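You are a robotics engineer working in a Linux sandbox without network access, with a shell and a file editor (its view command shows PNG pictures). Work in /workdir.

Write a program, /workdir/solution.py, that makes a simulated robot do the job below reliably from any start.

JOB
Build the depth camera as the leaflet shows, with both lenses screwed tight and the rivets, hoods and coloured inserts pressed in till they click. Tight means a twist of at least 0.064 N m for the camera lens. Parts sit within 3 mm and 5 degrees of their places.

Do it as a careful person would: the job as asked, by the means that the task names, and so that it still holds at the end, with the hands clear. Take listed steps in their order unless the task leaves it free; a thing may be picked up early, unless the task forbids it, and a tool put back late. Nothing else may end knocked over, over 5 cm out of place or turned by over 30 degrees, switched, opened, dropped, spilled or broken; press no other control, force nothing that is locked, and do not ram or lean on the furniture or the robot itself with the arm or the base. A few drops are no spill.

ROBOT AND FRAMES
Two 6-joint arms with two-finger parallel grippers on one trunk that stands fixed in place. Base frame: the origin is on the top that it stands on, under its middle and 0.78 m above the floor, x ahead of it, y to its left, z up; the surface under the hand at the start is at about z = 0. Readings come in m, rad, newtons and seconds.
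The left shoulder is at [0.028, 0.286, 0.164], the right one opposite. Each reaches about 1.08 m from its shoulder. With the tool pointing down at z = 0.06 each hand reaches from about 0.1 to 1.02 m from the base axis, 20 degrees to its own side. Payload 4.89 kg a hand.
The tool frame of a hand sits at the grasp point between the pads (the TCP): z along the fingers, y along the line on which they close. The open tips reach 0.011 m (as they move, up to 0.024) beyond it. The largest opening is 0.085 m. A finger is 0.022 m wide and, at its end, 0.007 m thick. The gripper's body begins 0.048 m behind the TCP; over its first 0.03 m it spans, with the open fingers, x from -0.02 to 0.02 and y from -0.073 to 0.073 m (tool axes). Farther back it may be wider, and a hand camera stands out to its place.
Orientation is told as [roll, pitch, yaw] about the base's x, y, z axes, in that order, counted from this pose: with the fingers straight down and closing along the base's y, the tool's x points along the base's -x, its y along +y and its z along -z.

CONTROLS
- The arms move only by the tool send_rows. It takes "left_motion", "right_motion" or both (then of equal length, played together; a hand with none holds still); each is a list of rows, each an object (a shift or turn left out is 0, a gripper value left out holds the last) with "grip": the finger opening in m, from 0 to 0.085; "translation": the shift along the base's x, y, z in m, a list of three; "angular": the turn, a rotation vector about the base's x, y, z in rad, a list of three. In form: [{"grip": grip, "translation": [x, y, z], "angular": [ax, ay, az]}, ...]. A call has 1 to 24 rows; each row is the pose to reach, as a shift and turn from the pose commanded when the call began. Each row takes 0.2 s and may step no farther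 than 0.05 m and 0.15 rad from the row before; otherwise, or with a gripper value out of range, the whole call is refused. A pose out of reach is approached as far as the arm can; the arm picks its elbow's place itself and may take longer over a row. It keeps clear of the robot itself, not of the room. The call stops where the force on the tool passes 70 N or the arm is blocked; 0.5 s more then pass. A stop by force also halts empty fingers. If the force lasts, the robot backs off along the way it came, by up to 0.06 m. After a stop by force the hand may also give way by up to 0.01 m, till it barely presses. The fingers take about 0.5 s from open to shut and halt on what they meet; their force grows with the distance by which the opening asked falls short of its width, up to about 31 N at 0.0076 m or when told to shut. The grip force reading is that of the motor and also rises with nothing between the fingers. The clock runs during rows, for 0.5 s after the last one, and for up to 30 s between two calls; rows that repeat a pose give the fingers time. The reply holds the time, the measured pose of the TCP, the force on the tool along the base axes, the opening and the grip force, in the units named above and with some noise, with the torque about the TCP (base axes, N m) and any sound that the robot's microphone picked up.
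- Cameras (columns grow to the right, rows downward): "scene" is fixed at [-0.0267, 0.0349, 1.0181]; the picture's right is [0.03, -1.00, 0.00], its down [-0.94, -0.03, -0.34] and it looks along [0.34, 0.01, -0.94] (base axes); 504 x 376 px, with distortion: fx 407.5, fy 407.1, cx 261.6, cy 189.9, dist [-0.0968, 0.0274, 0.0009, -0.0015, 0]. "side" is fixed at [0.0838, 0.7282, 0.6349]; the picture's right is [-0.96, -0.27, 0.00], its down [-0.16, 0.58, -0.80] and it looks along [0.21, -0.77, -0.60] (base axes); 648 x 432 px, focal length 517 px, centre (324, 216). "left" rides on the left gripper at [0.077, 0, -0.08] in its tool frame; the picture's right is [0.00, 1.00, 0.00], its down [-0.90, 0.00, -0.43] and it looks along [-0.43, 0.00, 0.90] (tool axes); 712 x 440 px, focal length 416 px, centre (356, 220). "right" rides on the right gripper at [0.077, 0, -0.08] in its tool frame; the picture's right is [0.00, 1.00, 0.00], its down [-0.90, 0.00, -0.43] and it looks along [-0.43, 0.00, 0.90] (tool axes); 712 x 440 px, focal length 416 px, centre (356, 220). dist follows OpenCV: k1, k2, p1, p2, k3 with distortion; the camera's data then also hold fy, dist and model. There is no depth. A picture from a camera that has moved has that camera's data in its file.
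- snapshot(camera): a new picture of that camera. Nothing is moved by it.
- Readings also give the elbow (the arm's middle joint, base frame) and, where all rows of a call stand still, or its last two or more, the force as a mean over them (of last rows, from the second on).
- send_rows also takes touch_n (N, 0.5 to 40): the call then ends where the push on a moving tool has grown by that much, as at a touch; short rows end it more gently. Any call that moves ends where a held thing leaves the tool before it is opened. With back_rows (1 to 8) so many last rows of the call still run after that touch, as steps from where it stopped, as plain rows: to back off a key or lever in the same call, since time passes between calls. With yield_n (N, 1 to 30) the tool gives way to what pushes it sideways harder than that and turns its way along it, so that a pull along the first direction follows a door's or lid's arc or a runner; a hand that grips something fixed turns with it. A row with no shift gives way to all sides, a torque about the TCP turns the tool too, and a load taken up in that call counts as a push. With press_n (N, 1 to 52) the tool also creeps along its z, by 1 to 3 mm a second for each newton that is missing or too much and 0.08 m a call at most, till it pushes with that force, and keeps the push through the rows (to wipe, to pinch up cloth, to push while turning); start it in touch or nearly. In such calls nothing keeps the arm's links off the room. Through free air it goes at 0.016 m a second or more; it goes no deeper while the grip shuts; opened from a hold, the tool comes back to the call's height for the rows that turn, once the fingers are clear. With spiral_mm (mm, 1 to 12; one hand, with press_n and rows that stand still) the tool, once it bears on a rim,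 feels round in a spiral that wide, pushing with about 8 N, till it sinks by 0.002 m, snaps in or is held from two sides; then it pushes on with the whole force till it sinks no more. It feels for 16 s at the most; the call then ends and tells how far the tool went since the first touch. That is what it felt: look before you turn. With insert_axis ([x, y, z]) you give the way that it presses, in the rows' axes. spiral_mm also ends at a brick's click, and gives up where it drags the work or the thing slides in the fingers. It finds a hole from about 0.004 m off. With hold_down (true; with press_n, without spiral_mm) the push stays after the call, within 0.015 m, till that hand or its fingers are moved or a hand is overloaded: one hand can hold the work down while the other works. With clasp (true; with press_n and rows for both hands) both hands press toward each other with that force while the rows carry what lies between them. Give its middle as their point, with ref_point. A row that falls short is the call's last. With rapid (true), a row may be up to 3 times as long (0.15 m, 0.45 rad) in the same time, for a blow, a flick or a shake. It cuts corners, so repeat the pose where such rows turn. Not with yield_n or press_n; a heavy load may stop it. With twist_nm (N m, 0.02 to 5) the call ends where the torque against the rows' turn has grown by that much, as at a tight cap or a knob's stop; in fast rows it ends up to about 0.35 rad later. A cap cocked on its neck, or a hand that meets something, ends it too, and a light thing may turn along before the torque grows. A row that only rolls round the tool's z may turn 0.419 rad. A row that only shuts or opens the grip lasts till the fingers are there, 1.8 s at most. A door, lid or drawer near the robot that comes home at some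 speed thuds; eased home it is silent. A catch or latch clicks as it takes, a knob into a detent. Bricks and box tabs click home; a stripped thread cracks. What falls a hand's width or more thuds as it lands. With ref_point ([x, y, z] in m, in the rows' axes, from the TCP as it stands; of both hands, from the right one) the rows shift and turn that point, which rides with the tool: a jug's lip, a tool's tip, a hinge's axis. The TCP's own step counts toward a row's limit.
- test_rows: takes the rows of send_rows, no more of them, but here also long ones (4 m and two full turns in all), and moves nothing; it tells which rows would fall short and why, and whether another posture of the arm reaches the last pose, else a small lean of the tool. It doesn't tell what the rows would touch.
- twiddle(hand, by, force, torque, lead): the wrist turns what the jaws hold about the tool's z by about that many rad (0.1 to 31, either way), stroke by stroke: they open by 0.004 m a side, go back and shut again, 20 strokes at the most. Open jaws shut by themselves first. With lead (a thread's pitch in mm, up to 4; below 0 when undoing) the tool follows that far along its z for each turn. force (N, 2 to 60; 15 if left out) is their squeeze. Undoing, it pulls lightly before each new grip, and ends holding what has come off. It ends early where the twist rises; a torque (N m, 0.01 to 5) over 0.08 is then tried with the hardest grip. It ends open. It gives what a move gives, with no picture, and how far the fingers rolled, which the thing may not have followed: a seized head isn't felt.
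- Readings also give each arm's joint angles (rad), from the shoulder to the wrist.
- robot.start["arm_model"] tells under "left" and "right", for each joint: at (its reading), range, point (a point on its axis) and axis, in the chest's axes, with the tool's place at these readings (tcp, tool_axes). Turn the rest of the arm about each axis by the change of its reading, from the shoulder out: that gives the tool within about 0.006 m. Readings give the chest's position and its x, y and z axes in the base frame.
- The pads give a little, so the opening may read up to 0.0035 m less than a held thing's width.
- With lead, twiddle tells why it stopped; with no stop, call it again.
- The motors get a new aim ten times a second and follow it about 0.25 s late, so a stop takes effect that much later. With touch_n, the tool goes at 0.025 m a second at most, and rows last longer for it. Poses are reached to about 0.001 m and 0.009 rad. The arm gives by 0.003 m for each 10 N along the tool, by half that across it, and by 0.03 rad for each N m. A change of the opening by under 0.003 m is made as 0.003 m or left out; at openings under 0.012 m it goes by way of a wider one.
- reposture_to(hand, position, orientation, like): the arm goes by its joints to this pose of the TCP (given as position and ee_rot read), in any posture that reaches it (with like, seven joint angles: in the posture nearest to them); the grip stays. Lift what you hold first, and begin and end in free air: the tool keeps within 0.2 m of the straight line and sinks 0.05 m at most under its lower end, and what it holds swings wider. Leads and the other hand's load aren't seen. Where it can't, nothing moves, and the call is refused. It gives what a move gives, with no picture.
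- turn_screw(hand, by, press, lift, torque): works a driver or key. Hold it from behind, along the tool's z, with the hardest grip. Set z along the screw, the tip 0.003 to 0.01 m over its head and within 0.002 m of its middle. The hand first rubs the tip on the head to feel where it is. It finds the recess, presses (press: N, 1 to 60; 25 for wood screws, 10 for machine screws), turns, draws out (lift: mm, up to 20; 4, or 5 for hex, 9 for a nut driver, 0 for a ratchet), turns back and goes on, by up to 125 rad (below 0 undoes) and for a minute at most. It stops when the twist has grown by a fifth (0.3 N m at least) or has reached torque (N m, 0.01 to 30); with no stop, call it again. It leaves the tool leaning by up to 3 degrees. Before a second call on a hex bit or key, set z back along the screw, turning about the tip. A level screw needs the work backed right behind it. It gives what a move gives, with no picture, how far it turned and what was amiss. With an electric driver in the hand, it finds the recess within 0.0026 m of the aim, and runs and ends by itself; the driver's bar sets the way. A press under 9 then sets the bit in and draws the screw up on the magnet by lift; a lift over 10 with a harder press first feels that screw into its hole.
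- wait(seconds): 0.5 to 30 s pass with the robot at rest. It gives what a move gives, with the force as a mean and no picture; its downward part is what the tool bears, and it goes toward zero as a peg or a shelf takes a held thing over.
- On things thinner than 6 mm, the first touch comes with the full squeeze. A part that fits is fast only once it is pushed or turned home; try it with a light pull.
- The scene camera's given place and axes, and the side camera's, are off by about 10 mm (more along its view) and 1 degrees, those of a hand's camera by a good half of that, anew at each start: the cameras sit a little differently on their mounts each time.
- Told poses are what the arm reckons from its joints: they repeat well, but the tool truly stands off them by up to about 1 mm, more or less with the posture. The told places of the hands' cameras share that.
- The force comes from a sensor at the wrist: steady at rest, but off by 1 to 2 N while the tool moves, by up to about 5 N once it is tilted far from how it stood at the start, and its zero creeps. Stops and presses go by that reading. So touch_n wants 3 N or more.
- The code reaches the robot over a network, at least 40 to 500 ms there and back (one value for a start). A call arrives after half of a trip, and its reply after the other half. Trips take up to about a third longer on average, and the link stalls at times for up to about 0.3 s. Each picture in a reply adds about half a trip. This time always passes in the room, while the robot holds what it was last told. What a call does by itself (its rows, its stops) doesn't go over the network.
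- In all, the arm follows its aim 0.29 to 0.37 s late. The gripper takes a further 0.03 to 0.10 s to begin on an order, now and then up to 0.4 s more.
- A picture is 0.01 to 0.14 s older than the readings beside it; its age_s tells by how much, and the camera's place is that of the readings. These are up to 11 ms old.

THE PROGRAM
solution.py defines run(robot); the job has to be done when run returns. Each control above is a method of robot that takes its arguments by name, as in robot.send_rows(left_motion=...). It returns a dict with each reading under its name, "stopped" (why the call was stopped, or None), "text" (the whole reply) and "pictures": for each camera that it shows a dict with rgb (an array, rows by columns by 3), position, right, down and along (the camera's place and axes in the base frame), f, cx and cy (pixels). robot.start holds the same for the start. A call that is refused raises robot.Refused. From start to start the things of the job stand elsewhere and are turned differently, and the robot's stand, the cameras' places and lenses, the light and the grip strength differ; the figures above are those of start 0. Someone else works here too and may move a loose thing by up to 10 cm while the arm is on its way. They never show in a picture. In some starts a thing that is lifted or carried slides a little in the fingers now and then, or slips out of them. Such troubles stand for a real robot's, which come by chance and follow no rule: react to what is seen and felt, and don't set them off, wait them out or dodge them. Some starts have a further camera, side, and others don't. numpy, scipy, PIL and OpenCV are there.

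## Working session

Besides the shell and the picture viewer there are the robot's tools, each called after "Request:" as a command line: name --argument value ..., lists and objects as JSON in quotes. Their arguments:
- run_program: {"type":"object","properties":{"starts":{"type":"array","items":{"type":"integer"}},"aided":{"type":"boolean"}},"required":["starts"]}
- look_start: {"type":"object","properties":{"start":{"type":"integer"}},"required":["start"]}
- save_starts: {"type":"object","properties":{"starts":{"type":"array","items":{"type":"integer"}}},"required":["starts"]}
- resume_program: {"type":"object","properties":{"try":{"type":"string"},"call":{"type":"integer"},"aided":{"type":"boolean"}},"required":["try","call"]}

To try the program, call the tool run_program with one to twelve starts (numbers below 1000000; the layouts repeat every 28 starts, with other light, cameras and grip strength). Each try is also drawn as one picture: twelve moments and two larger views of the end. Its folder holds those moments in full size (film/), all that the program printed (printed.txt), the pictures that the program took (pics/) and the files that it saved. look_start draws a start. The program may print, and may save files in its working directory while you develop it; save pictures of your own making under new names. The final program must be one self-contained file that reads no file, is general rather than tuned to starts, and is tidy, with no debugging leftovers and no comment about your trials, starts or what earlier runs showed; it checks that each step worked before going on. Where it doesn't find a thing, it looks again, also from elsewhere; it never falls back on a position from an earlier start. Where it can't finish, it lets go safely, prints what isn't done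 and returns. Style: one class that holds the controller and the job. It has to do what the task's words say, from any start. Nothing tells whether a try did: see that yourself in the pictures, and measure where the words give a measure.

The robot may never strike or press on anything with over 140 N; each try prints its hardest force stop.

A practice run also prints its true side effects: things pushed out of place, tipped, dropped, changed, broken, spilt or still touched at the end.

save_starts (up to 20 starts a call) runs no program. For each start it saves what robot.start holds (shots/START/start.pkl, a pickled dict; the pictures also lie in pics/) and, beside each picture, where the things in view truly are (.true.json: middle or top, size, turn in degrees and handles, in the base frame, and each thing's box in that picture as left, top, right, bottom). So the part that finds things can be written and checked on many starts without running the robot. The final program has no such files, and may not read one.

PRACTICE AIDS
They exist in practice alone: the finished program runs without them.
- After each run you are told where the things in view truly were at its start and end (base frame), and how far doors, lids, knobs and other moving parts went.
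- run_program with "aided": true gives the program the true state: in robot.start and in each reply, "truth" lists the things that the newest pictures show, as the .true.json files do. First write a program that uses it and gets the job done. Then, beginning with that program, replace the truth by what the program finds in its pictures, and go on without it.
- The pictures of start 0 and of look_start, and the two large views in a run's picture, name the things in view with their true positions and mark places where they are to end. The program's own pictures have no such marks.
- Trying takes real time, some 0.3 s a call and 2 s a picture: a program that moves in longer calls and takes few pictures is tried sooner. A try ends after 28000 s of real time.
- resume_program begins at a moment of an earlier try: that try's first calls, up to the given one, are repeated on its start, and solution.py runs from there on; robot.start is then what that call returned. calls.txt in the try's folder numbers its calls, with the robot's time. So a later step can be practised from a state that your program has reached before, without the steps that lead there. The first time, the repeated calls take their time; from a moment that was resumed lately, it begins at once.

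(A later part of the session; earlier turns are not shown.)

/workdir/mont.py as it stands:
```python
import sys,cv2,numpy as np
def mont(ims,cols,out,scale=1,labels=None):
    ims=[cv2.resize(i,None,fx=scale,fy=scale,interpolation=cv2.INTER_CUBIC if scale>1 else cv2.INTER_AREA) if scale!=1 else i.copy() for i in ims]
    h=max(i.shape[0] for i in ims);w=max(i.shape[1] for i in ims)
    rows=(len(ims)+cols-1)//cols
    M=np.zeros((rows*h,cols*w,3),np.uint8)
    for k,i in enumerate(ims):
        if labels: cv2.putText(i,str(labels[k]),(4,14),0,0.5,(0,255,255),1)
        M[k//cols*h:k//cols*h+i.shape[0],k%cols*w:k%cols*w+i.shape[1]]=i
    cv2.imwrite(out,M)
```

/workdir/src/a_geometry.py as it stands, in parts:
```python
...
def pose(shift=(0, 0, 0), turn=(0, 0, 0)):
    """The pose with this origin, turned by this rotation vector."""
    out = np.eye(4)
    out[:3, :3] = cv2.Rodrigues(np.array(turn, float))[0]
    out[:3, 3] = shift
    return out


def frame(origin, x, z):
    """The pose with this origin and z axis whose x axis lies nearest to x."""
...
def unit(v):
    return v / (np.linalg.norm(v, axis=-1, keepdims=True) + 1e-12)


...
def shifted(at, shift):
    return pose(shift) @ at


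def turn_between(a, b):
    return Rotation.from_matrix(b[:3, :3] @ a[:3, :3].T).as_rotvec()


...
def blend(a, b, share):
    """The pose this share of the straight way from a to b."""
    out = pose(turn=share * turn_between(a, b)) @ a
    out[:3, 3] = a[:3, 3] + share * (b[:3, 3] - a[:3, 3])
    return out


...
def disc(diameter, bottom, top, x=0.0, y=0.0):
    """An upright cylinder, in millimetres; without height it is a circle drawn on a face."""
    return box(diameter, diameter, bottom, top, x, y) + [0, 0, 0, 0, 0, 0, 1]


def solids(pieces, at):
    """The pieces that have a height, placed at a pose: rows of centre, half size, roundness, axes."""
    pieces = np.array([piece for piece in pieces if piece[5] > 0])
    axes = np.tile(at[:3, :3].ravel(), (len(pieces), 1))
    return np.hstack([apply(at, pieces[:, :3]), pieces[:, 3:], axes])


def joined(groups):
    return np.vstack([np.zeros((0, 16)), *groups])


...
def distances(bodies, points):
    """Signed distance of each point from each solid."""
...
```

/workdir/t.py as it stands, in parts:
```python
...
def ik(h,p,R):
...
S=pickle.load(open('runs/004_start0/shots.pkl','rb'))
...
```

View /workdir/view/a.png

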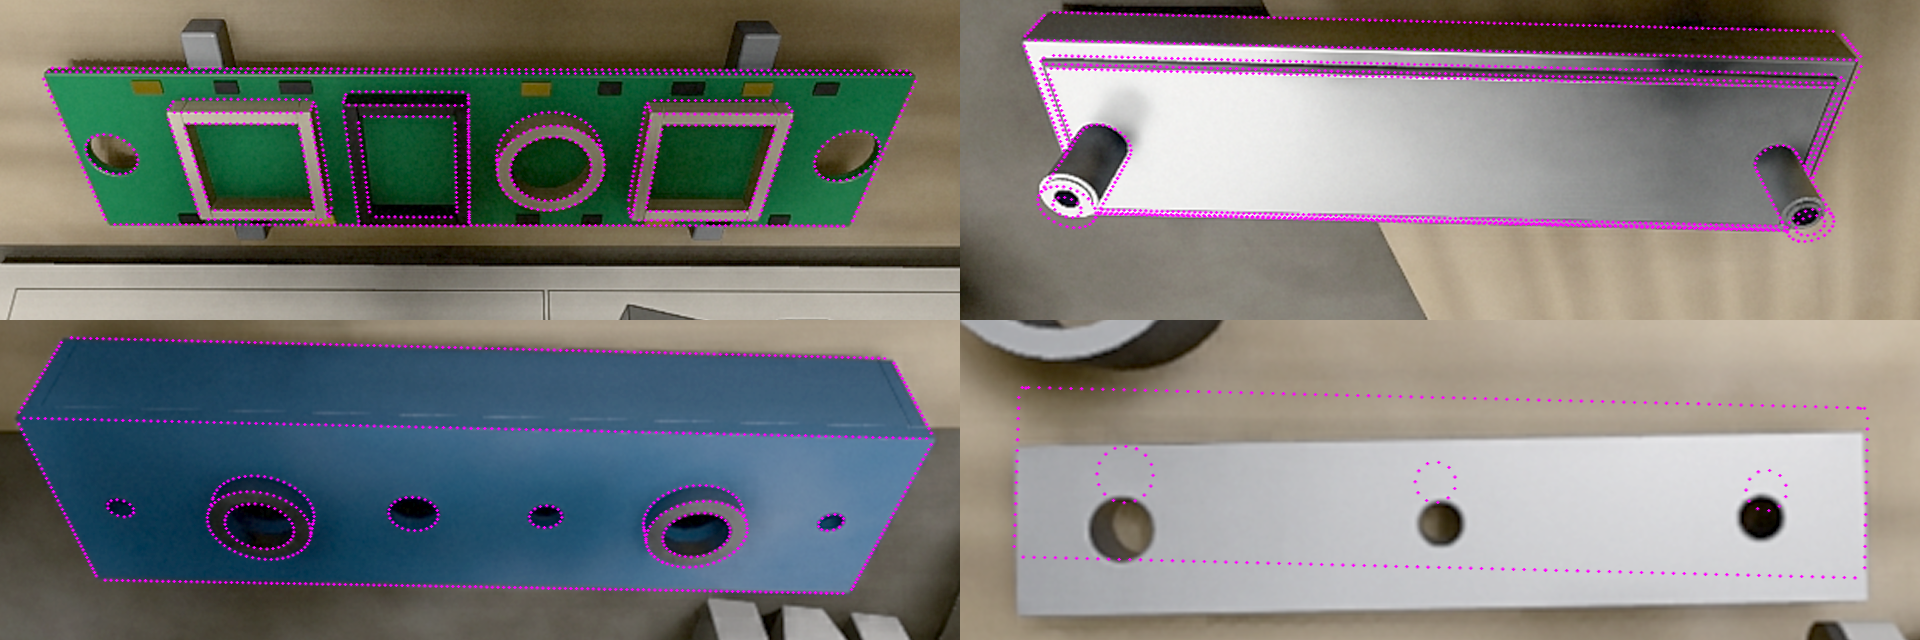

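View /workdir/view/b.png

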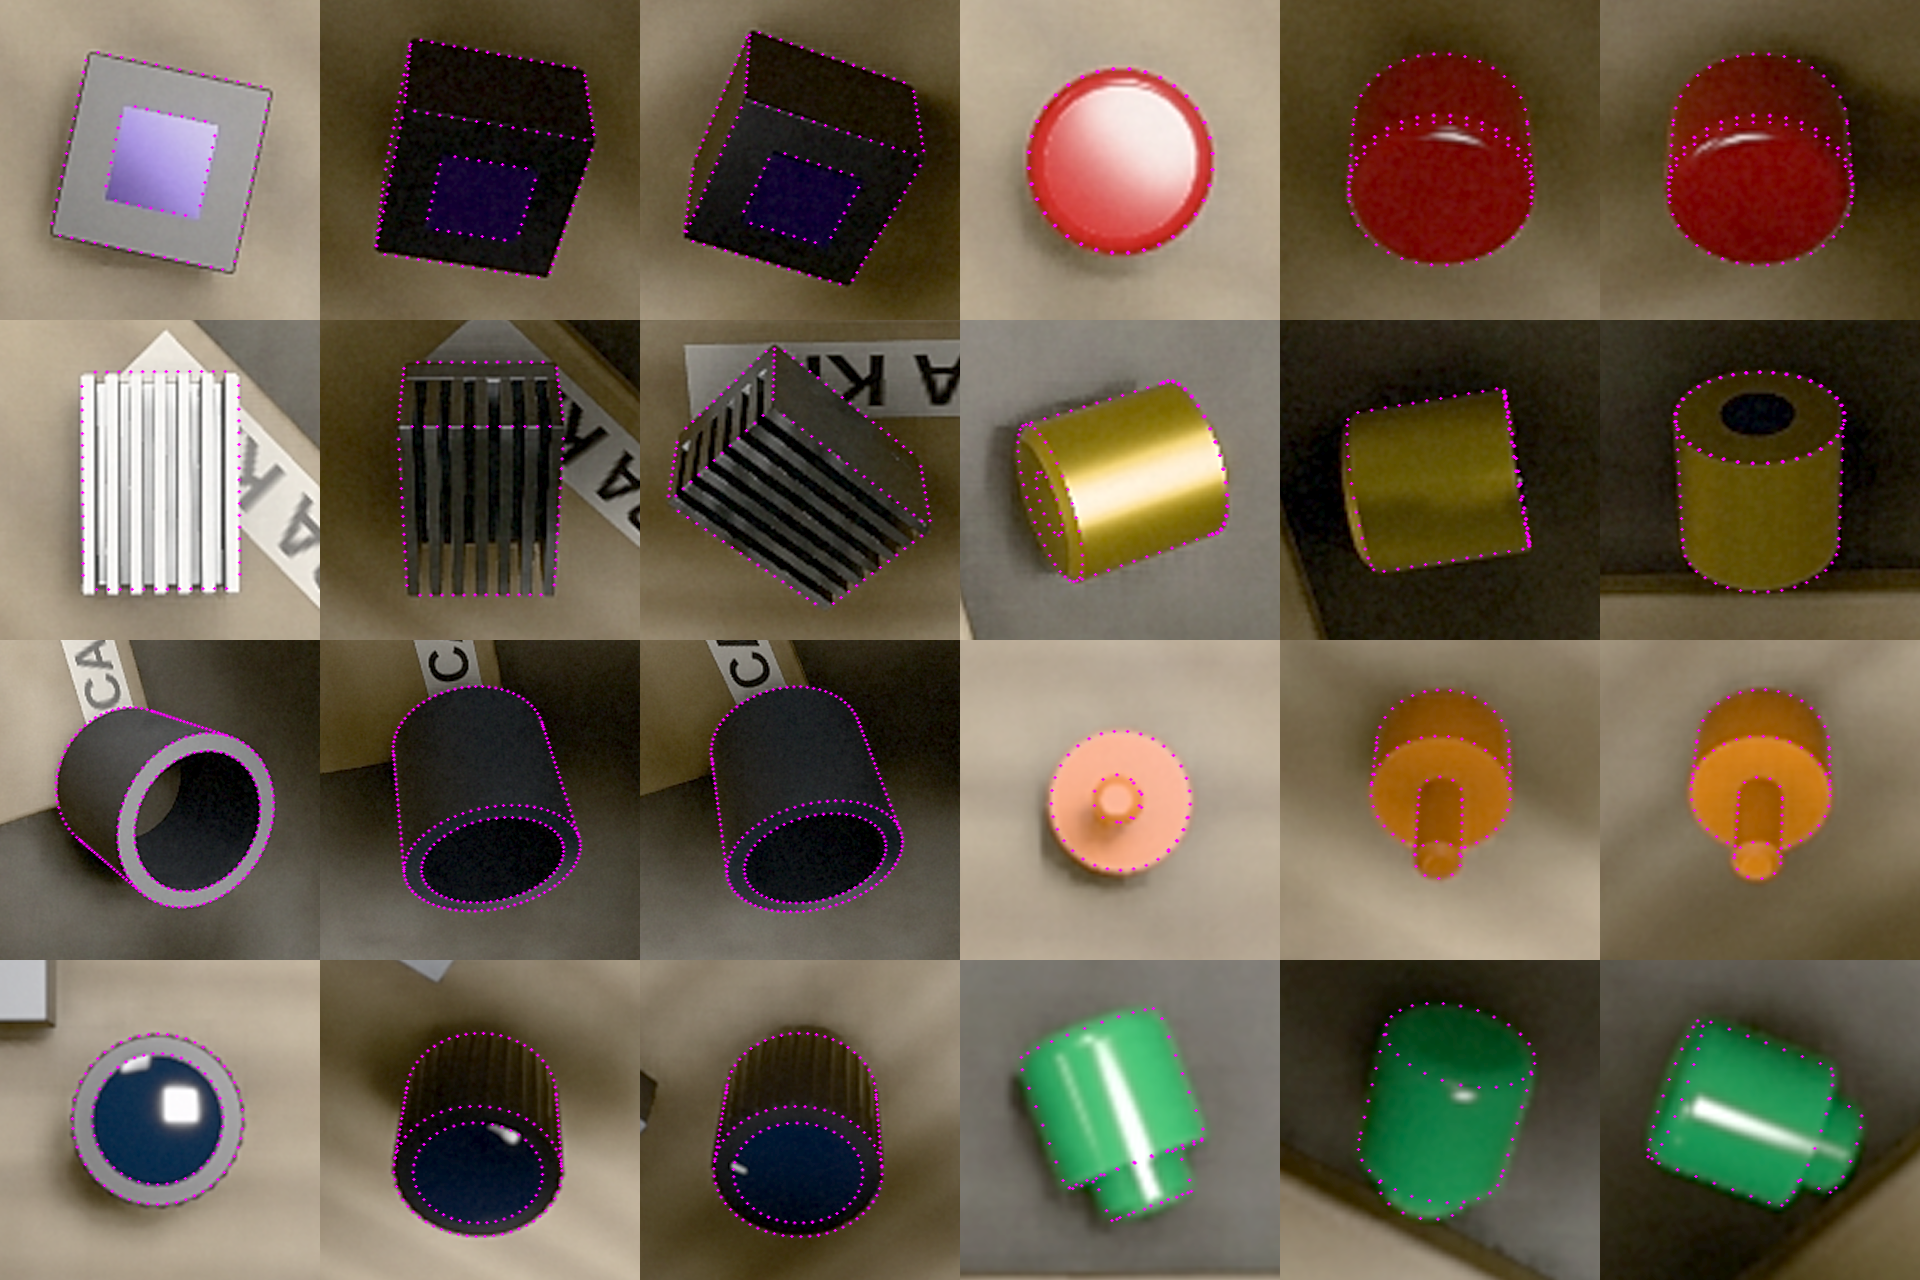

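```bash
cd /workdir; cat > src/b_arm.py <<'E'

# ---------------------------------------------------------------- the arms

SHOULDER = np.array([0.06, -0.42, 0.164])       # of the right arm; the left one is its mirror image
UPPER_ARM, FOREARM, WRIST_SIDE, WRIST_OUT, WRIST_TO_TCP = 0.425, 0.392, 0.134, 0.1, 0.242
JOINT_LOW = np.array([-2.9, -1.6, 0.2, -1.05, 0.3, -2.98])
JOINT_HIGH = np.array([2.9, 1.9, 2.82, 4.65, 2.84, 2.98])
MIRROR = {"right": np.array([1.0, 1, 1]), "left": np.array([1.0, -1, 1])}
CAMERA_MOUNT = frame((0.077, 0, -0.08), np.array([0.0, 1, 0]), np.array([-0.43, 0, 0.9028]))
POINTING_DOWN = pose(turn=(0, np.pi, 0))
PAD_HALF_WIDTH = 0.011
TRUNK = joined([solids([disc(104, 0, 45), box(190, 64, 45, 118, -18)], pose()),
                solids([disc(44, 0, 900)], pose((0.022, 0, 0.1), (0, -0.2, 0)))])


def tool_down(place, yaw=0.0, lean=0.0):
    """The tool at a place, pointing down; lean turns it about the line on which the fingers close."""
    return pose(place, yaw * UP) @ pose(turn=(0, lean, 0)) @ POINTING_DOWN


def tip_reach(opening):
    """How far the fingertips reach beyond the TCP."""
    return np.sqrt(0.0572 ** 2 - (opening / 2 - 0.0055) ** 2) - 0.0327


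def joints_for(hand, tools):
    """Joint angles for tool poses, with the elbow up; NaN where there are none within the limits."""
    tools = np.reshape(tools, (-1, 4, 4))
    x, z, place = (tools[:, :3, k] * MIRROR[hand] for k in (0, 2, 3))
    wrist = place - WRIST_TO_TCP * z - SHOULDER
    with np.errstate(invalid="ignore"):
        swing = np.arctan2(wrist[:, 1], wrist[:, 0]) - np.arcsin(WRIST_SIDE / np.hypot(wrist[:, 0], wrist[:, 1]))
        ahead = np.column_stack([np.cos(swing), np.sin(swing), 0 * swing])
        side = np.cross(UP, ahead)
        out = unit(np.cross(z, side))
        wrist = wrist - WRIST_OUT * out
        far, high = (wrist * ahead).sum(1), wrist[:, 2]
        elbow = np.arccos((far ** 2 + high ** 2 - UPPER_ARM ** 2 - FOREARM ** 2) / (2 * UPPER_ARM * FOREARM))
        lift = np.arctan2(far, high) - np.arctan2(FOREARM * np.sin(elbow), UPPER_ARM + FOREARM * np.cos(elbow))
        joints = np.column_stack([swing, lift, elbow, lift + elbow + np.arctan2(out[:, 2], (out * ahead).sum(1)),
                                  np.arccos((z * side).sum(1)),
                                  np.arctan2((x * np.cross(out, z)).sum(1), -(x * out).sum(1))])
        joints[~((joints > JOINT_LOW) & (joints < JOINT_HIGH)).all(1)] = np.nan
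    return joints


def arm_links(hand, joints):
    """The tool poses at these joint angles, and the links as (start, end, radius, number of balls)."""
    swing, lift, elbow, nod, sway, roll = np.reshape(joints, (-1, 6)).T[..., None]
    ahead = np.hstack([np.cos(swing), np.sin(swing), 0 * swing])
    side = np.cross(UP, ahead)
    out = np.cos(lift + elbow - nod) * ahead - np.sin(lift + elbow - nod) * UP
    z = np.sin(sway) * np.cross(side, out) + np.cos(sway) * side
    x = np.sin(roll) * np.cross(out, z) - np.cos(roll) * out
    shoulder = SHOULDER + 0 * side
    bend = shoulder + UPPER_ARM * (np.sin(lift) * ahead + np.cos(lift) * UP)
    wrist = bend + FOREARM * (np.sin(lift + elbow) * ahead + np.cos(lift + elbow) * UP)
    palm = wrist + WRIST_SIDE * side + WRIST_OUT * out
    links = [(shoulder - 0.15 * UP, shoulder + 0.02 * UP, 0.066, 5),
             (shoulder + 0.05 * side, shoulder + 0.158 * side, 0.06, 4),
             (shoulder + 0.138 * side, bend + 0.138 * side, 0.052, 12),
             (bend + 0.027 * side, bend + 0.147 * side, 0.056, 4),
             (bend + 0.007 * side, wrist + 0.007 * side, 0.04, 13),
             (wrist - 0.013 * side, wrist + 0.127 * side, 0.042, 5),
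             (wrist + WRIST_SIDE * side, palm, 0.042, 4),
             (palm - 0.02 * z, palm + 0.11 * z, 0.042, 5)]
    flip = MIRROR[hand]
    tools = np.tile(np.eye(4), (len(z), 1, 1))
    tools[:, :3] = np.stack([x * flip, np.cross(z * flip, x * flip), z * flip, (palm + WRIST_TO_TCP * z) * flip], 2)
    return tools, [(start * flip, end * flip, radius, count) for start, end, radius, count in links]


def gripper_balls(opening):
    """Balls (x, y, z, radius) in the tool's axes that fill out the gripper and its camera."""
    tip, half = tip_reach(opening) / MM, opening / 2 / MM
    finger = [(x, half + y, tip, 0) for x in (-11, -4, 4, 11) for y in (0, 7)]
    finger += [(x, half + 6, tip - back, 6) for x in (-5.5, 5.5) for back in (9, 20, 32)]
    finger += [(0, half + 14, tip - 53, 17), (0, 49 + half / 4, -63, 18), (0, 45 + half / 4, -82, 18), (0, 22, -74, 27)]
    body = [(0, 0, -112, 40), (80, 0, -98, 25), (52, 0, -116, 12), (-42, 0, -102, 27)]
    return np.array(finger + [(x, -y, z, r) for x, y, z, r in finger] + body) * MM


def gripper_solids(tool, opening):
    tip, half = tip_reach(opening) / MM, opening / 2 / MM
    pieces = [box(40, 84, -103, -48), disc(76, -260, -103), box(34, 36, -115, -82, 80), box(20, 40, -121, -83, -47)]
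    for side in (-1, 1):
        pieces += [box(22, 7, tip - 38, tip, 0, side * (half + 3.5)), box(16, 6, tip - 40, tip - 6, 0, side * (half + 10)),
                   box(34, 30, -60, tip - 40, 0, side * (half + 17)), box(32, 36, -92, -40, 0, side * (49 + half / 4))]
    return solids(pieces, tool)


def arm_balls(hand, joints, opening):
    """Tool poses, and the centres, radii and link numbers of balls that fill out the arm."""
    tools, links = arm_links(hand, joints)
    gripper = gripper_balls(opening)
    centres = [start[:, None] + np.linspace(0, 1, count)[:, None] * (end - start)[:, None]
               for start, end, _, count in links]
    centres.append(gripper[:, :3] @ tools[:, :3, :3].transpose(0, 2, 1) + tools[:, None, :3, 3])
    counts = [link[3] for link in links]
    radii = np.concatenate([np.repeat([link[2] for link in links], counts), gripper[:, 3]])
    return tools, np.concatenate(centres, 1), radii, np.repeat(np.arange(9), counts + [len(gripper)])


def ball_gaps(centres, radii, other_centres, other_radii):
    """The narrowest gap between two sets of balls, for each posture."""
    squares = ((centres ** 2).sum(-1)[..., None] + (other_centres ** 2).sum(-1)[..., None, :]
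               - 2 * centres @ np.swapaxes(other_centres, -1, -2))
    return (np.sqrt(np.maximum(squares, 0)) - radii[:, None] - other_radii).min((-1, -2))

E
cat > x4.py <<'E'
import pickle,time
def gaps(h,q,qo):
    o='left' if h=='right' else 'right'
    T,c,r,l=arm_balls(h,q,0.085);_,co,ro,lo=arm_balls(o,qo,0.085)
    own=ball_gaps(c[:,l>=6],r[l>=6],c[:,l<=2],r[l<=2])
    fore=ball_gaps(c[:,l>=8],r[l>=8],c[:,l==4],r[l==4])
    oth=ball_gaps(c,r,co[0],ro)
    tr=(distances(TRUNK,c.reshape(-1,3)).min(1).reshape(len(c),-1)-r).min(1)
    return np.c_[own,fore,oth,tr]
def run(robot):
    rng=np.random.default_rng(0);S=robot.start
    cur={h:tool_down(S[h+'_position']) for h in HANDS}
    q0={h:joints_for(h,cur[h])[0] for h in HANDS};out=[];t0=time.time()
    while len(out)<700 and time.time()-t0<400:
        h=HANDS[rng.integers(2)];o='left' if h=='right' else 'right';sg=1 if h=='left' else -1
        mode=rng.integers(3)
        p=[[rng.uniform(0.1,0.3),sg*rng.uniform(0.15,0.45),rng.uniform(0.02,0.2)],[rng.uniform(0.03,0.2),rng.uniform(-0.15,0.15),rng.uniform(0.02,0.3)],[rng.uniform(0.1,0.3),-sg*rng.uniform(0.1,0.45),rng.uniform(0.02,0.2)]][mode]
        B=pose(p,rng.normal(size=3)*[0.4,0.4,0]*rng.integers(2))@tool_down([0,0,0],rng.uniform(-3.1,3.1))
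        A=shifted(B,[0.12,-sg*0.03*(mode==0)+sg*0.1*(mode==2),0.03])
        qa=joints_for(h,A)[0]
        if np.isnan(qa).any(): continue
        Q=q0[h]+np.linspace(0,1,7)[1:,None]*(qa-q0[h]);P=list(arm_links(h,Q)[0])
        if gaps(h,q0[h]+np.linspace(0,1,30)[1:,None]*(qa-q0[h]),q0[o]).min()<0.04: continue
        P+=[blend(A,B,k/18) for k in range(1,19)]
        Q=joints_for(h,np.array(P));n=np.argmax(np.r_[np.isnan(Q).any(1),True])
        if n<10 or np.abs(np.diff(Q[5:n],axis=0)).max()>1: continue
        G=gaps(h,Q[:n],q0[o])
        if G.min()>0.02: continue
        rows=[{'translation':list(a[:3,3]-cur[h][:3,3]),'angular':list(turn_between(cur[h],a))} for a in P[:n]]
        try: txt=robot.test_rows(**{h+'_motion':rows})['text']
        except robot.Refused as e: txt='refused '+str(e)
        out.append((h,mode,Q[:n],q0[o],G,txt))
    pickle.dump(out,open('probe.pkl','wb'));print(len(out))
E
cat src/a_*.py src/b_*.py x4.py > solution.py; python3 -c "
from dev import *
from t import ik,ori
T=pose([0.3,0.1,0.2],[0.2,0.3,0.5])@POINTING_DOWN
for h in HANDS:
  q=joints_for(h,T);print(q,ik(h,T[:3,3],T[:3,:3]),np.abs(arm_links(h,q)[0]-T).max())
print(tip_reach(np.array([0,0.02,0.04,0.085])))
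" | tail -3
```

```text
[[ 0.5398 -0.0269  1.9298  1.553   1.4998  1.0326]] [ 0.5398 -0.0269  1.9298  1.553   1.4998  1.0326] 8.071321389024888e-14
[[0.7643 0.2472 1.6688 1.7483 1.2544 0.232 ]] [0.7643 0.2472 1.6688 1.7483 1.2544 0.232 ] 7.494005416219807e-14
[0.0242 0.0243 0.0226 0.0109]
```

Request:
run_program --starts '[0]' --aided true

```text
start 0: the program ran to its end; ended at 82 s after 700 calls; force stops 0; side effects: none; picture: runs/006_start0/film.png
truly, at the start (base frame, m): camera back middle [0.244, 0.001, 0.026], turned -20.0 degrees; circuit board middle [0.432, 0.102, 0.018], turned -90.0 degrees; image sensor middle [0.439, 0.32, 0.013], turned 7.0 degrees; image sensor middle [0.344, 0.134, 0.015], turned -56.0 degrees; dot projector middle [0.192, 0.173, 0.009], turned -90.0 degrees; heat sink middle [0.232, 0.227, 0.015], turned 136.0 degrees; camera cover middle [0.476, -0.187, 0.023], turned 88.0 degrees; push rivet middle [0.423, -0.229, 0.019], turned -28.0 degrees; camera lens middle [0.287, -0.183, 0.021], turned -105.0 degrees; lens hood middle [0.22, 0.316, 0.021], turned -153.0 degrees; push rivet middle [0.373, -0.236, 0.019], turned -25.0 degrees; camera lens middle [0.464, -0.345, 0.021], turned 53.0 degrees; lens hood middle [0.216, -0.31, 0.023], turned -29.0 degrees; projector window middle [0.326, 0.233, 0.014], turned 38.0 degrees; status lens middle [0.199, -0.183, 0.006], turned 121.0 degrees; letter r middle [0.641, -0.304, 0.072], turned -101.0 degrees
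truly, at the end (base frame, m): camera back middle [0.244, 0.001, 0.026], turned -20.0 degrees; circuit board middle [0.432, 0.102, 0.018], turned -90.0 degrees; image sensor middle [0.439, 0.32, 0.013], turned 7.0 degrees; image sensor middle [0.344, 0.134, 0.015], turned -56.0 degrees; dot projector middle [0.192, 0.173, 0.009], turned -90.0 degrees; heat sink middle [0.232, 0.227, 0.015], turned 136.0 degrees; camera cover middle [0.476, -0.187, 0.023], turned 88.0 degrees; push rivet middle [0.423, -0.229, 0.019], turned -28.0 degrees; camera lens middle [0.287, -0.183, 0.021], turned -105.0 degrees; lens hood middle [0.22, 0.316, 0.021], turned -153.0 degrees; push rivet middle [0.373, -0.236, 0.019], turned -25.0 degrees; camera lens middle [0.464, -0.345, 0.021], turned 53.0 degrees; lens hood middle [0.216, -0.31, 0.023], turned -29.0 degrees; projector window middle [0.326, 0.233, 0.014], turned 38.0 degrees; status lens middle [0.199, -0.183, 0.006], turned 121.0 degrees; letter r middle [0.641, -0.304, 0.072], turned -101.0 degrees
700
```

```bash
cd /workdir && ls -la . src runs && cat src/a_geometry.py
```

```text
.:
total 108
drwxr-xr-x  8 agent agent  4096 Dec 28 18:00 .
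drwxr-xr-x 22 root  root   4096 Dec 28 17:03 ..
-rw-r--r--  1 agent agent  2469 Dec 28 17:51 cal0.py
-rw-r--r--  1 agent agent  3134 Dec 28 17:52 cal1.py
-rw-r--r--  1 agent agent   288 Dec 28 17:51 cal_004.npy
-rw-r--r--  1 agent agent  1072 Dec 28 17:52 cal_004b.npy
-rw-r--r--  1 agent agent  2493 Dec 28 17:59 dev.py
-rw-r--r--  1 agent agent  2075 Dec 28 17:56 geo.py
-rw-r--r--  1 agent agent  1266 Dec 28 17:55 kin0.py
-rw-r--r--  1 agent agent  2900 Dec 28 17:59 m1.py
-rw-r--r--  1 agent agent   563 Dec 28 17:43 mont.py
drwxr-xr-x  2 agent agent  4096 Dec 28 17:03 pics
drwxr-xr-x  6 agent agent  4096 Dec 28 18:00 runs
drwxr-xr-x 42 agent agent  4096 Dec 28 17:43 shots
-rw-r--r--  1 agent agent 14263 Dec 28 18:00 solution.py
drwxr-xr-x  2 agent agent  4096 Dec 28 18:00 src
drwxr-xr-x  3 agent agent  4096 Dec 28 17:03 start0
-rw-r--r--  1 agent agent  3526 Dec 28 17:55 t.py
-rw-r--r--  1 agent agent   743 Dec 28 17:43 truthtab.py
drwxr-xr-x  2 agent agent  4096 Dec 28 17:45 view
-rw-r--r--  1 agent agent  2295 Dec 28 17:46 x2.py
-rw-r--r--  1 agent agent  2068 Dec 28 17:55 x3.py
-rw-r--r--  1 agent agent  2007 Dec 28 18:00 x4.py
-rw-r--r--  1 agent agent  1975 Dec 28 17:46 xlib.py

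runs:
total 24
drwxr-xr-x 6 agent agent 4096 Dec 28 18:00 .
drwxr-xr-x 8 agent agent 4096 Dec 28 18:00 ..
drwxr-xr-x 4 agent agent 4096 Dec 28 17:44 003_start0
drwxr-xr-x 4 agent agent 4096 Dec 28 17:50 004_start0
drwxr-xr-x 4 agent agent 4096 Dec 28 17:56 005_start0
drwxr-xr-x 4 agent agent 4096 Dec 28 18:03 006_start0

src:
total 32
drwxr-xr-x 2 agent agent 4096 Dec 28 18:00 .
drwxr-xr-x 8 agent agent 4096 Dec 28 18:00 ..
-rw-r--r-- 1 agent agent 5991 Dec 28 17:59 a_geometry.py
-rw-r--r-- 1 agent agent 6265 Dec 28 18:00 b_arm.py
-rw-r--r-- 1 agent agent 7585 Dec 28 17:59 c_vision.py
"""Builds the depth camera of the leaflet with two arms and their hand cameras.

Poses are 4 x 4 matrices in the base frame. Every part has its origin in the middle of its
underside and its z axis upward, as it sits in the finished camera.
"""
import itertools
import re
from types import SimpleNamespace as Record

import cv2
import numpy as np
from scipy.spatial.transform import Rotation

MM = 0.001
UP = np.array([0.0, 0.0, 1.0])
HANDS = ("left", "right")


# ---------------------------------------------------------------- poses and solids

def pose(shift=(0, 0, 0), turn=(0, 0, 0)):
    """The pose with this origin, turned by this rotation vector."""
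    out = np.eye(4)
    out[:3, :3] = cv2.Rodrigues(np.array(turn, float))[0]
    out[:3, 3] = shift
    return out


def frame(origin, x, z):
    """The pose with this origin and z axis whose x axis lies nearest to x."""
    z = unit(z)
    x = unit(x - np.dot(x, z) * z)
    out = np.eye(4)
    out[:3] = np.column_stack([x, np.cross(z, x), z, origin])
    return out


def unit(v):
    return v / (np.linalg.norm(v, axis=-1, keepdims=True) + 1e-12)


def inverse(at):
    return np.linalg.inv(at)


def apply(at, points):
    return np.asarray(points) @ at[:3, :3].T + at[:3, 3]


def shifted(at, shift):
    return pose(shift) @ at


def turn_between(a, b):
    return Rotation.from_matrix(b[:3, :3] @ a[:3, :3].T).as_rotvec()


def angle_between(a, b):
    return np.arccos(np.clip(np.dot(unit(a), unit(b)), -1, 1))


def blend(a, b, share):
    """The pose this share of the straight way from a to b."""
    out = pose(turn=share * turn_between(a, b)) @ a
    out[:3, 3] = a[:3, 3] + share * (b[:3, 3] - a[:3, 3])
    return out


def heading(angle):
    return np.array([np.cos(angle), np.sin(angle), 0.0])


def box(length, width, bottom, top, x=0.0, y=0.0):
    """A block, in millimetres; without height it is an outline drawn on a face."""
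    return np.array([x, y, (bottom + top) / 2, length / 2, width / 2, (top - bottom) / 2, 0]) * MM


def disc(diameter, bottom, top, x=0.0, y=0.0):
    """An upright cylinder, in millimetres; without height it is a circle drawn on a face."""
    return box(diameter, diameter, bottom, top, x, y) + [0, 0, 0, 0, 0, 0, 1]


def solids(pieces, at):
    """The pieces that have a height, placed at a pose: rows of centre, half size, roundness, axes."""
    pieces = np.array([piece for piece in pieces if piece[5] > 0])
    axes = np.tile(at[:3, :3].ravel(), (len(pieces), 1))
    return np.hstack([apply(at, pieces[:, :3]), pieces[:, 3:], axes])


def joined(groups):
    return np.vstack([np.zeros((0, 16)), *groups])


def in_solid_axes(bodies, vectors, origin=1.0):
    """Points (or, with origin 0, directions) in the axes of each solid: shape (point, solid, 3)."""
    axes = bodies[:, 7:].reshape(-1, 3, 3)
    turned = (vectors @ axes.transpose(1, 0, 2).reshape(3, -1)).reshape(len(vectors), -1, 3)
    return turned - origin * np.einsum("mi,mij->mj", bodies[:, :3], axes)


def distances(bodies, points):
    """Signed distance of each point from each solid."""
    local = np.abs(in_solid_axes(bodies, points))
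    is_round = bodies[:, 6] > 0
    a = np.where(is_round, np.hypot(local[..., 0], local[..., 1]), local[..., 0]) - bodies[:, 3]
    b = np.where(is_round, -1.0, local[..., 1] - bodies[:, 4])
    c = local[..., 2] - bodies[:, 5]
    outside = np.sqrt(np.maximum(a, 0) ** 2 + np.maximum(b, 0) ** 2 + np.maximum(c, 0) ** 2)
    return outside + np.minimum(np.maximum(np.maximum(a, b), c), 0)


def hidden(bodies, points, eye):
    """Tells for each point whether a solid stands between it and the eye."""
    if not len(bodies) or not len(points):
        return np.zeros(len(points), bool)
    start = in_solid_axes(bodies, points)
    ray = in_solid_axes(bodies, eye - points, 0.0) + 1e-12
    half = np.maximum(bodies[:, 3:6] - 0.12 * MM, 0.05 * MM)
    middle, spread = -start / ray, np.abs(half / ray)
    enter, leave = (middle - spread).max(2), (middle + spread).min(2)
    flat = (ray[..., :2] ** 2).sum(2)
    nearest = -(start[..., :2] * ray[..., :2]).sum(2) / flat
    chord = nearest ** 2 - ((start[..., :2] ** 2).sum(2) - half[:, 0] ** 2) / flat
    chord = np.where(bodies[:, 6] > 0, np.sqrt(np.maximum(chord, 0)), np.inf)
    enter, leave = np.maximum(enter, nearest - chord), np.minimum(leave, nearest + chord)
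    return ((enter < leave) & (leave > 0) & (enter < 0.95)).any(1)


def shape(pieces, spacing=1.5, **facts):
    """A part's model: its pieces, points along their edges, and what else is known of it."""
    points, tangents, owners = [], [], []

    def add(owner, along, tangent):
        points.append(along)
        tangents.append(np.broadcast_to(tangent, along.shape))
        owners.append(np.full(len(along), owner))

    for owner, piece in enumerate(pieces):
        centre, half = piece[:3], piece[3:6]
        if piece[6]:
            count = max(10, int(2 * np.pi * half[0] / (spacing * MM)))
            rim = np.array([heading(a) for a in np.arange(count) * 2 * np.pi / count])
            for level in {-half[2], half[2]}:
                add(owner, centre + rim * half[0] + level * UP, np.cross(UP, rim))
            continue
        for axis, direction in enumerate(np.eye(3)):
            count = int(2 * half[axis] / (spacing * MM) - 0.5)
            steps = (np.arange(count) - (count - 1) / 2) * spacing * MM
            for corner in {tuple(half * signs * (1 - direction)) for signs in itertools.product((-1, 1), repeat=3)}:
                add(owner, centre + corner + steps[:, None] * direction, direction)
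    table = np.array(pieces)
    low, high = (table[:, :3] - table[:, 3:6]).min(0), (table[:, :3] + table[:, 3:6]).max(0)
    return Record(pieces=pieces, points=np.vstack(points), tangents=np.vstack(tangents),
                  owners=np.concatenate(owners), spacing=spacing * MM, height=high[2], size=high - low,
                  middle=(low + high) / 2, radius=np.linalg.norm(high - low) / 2, **facts)
```

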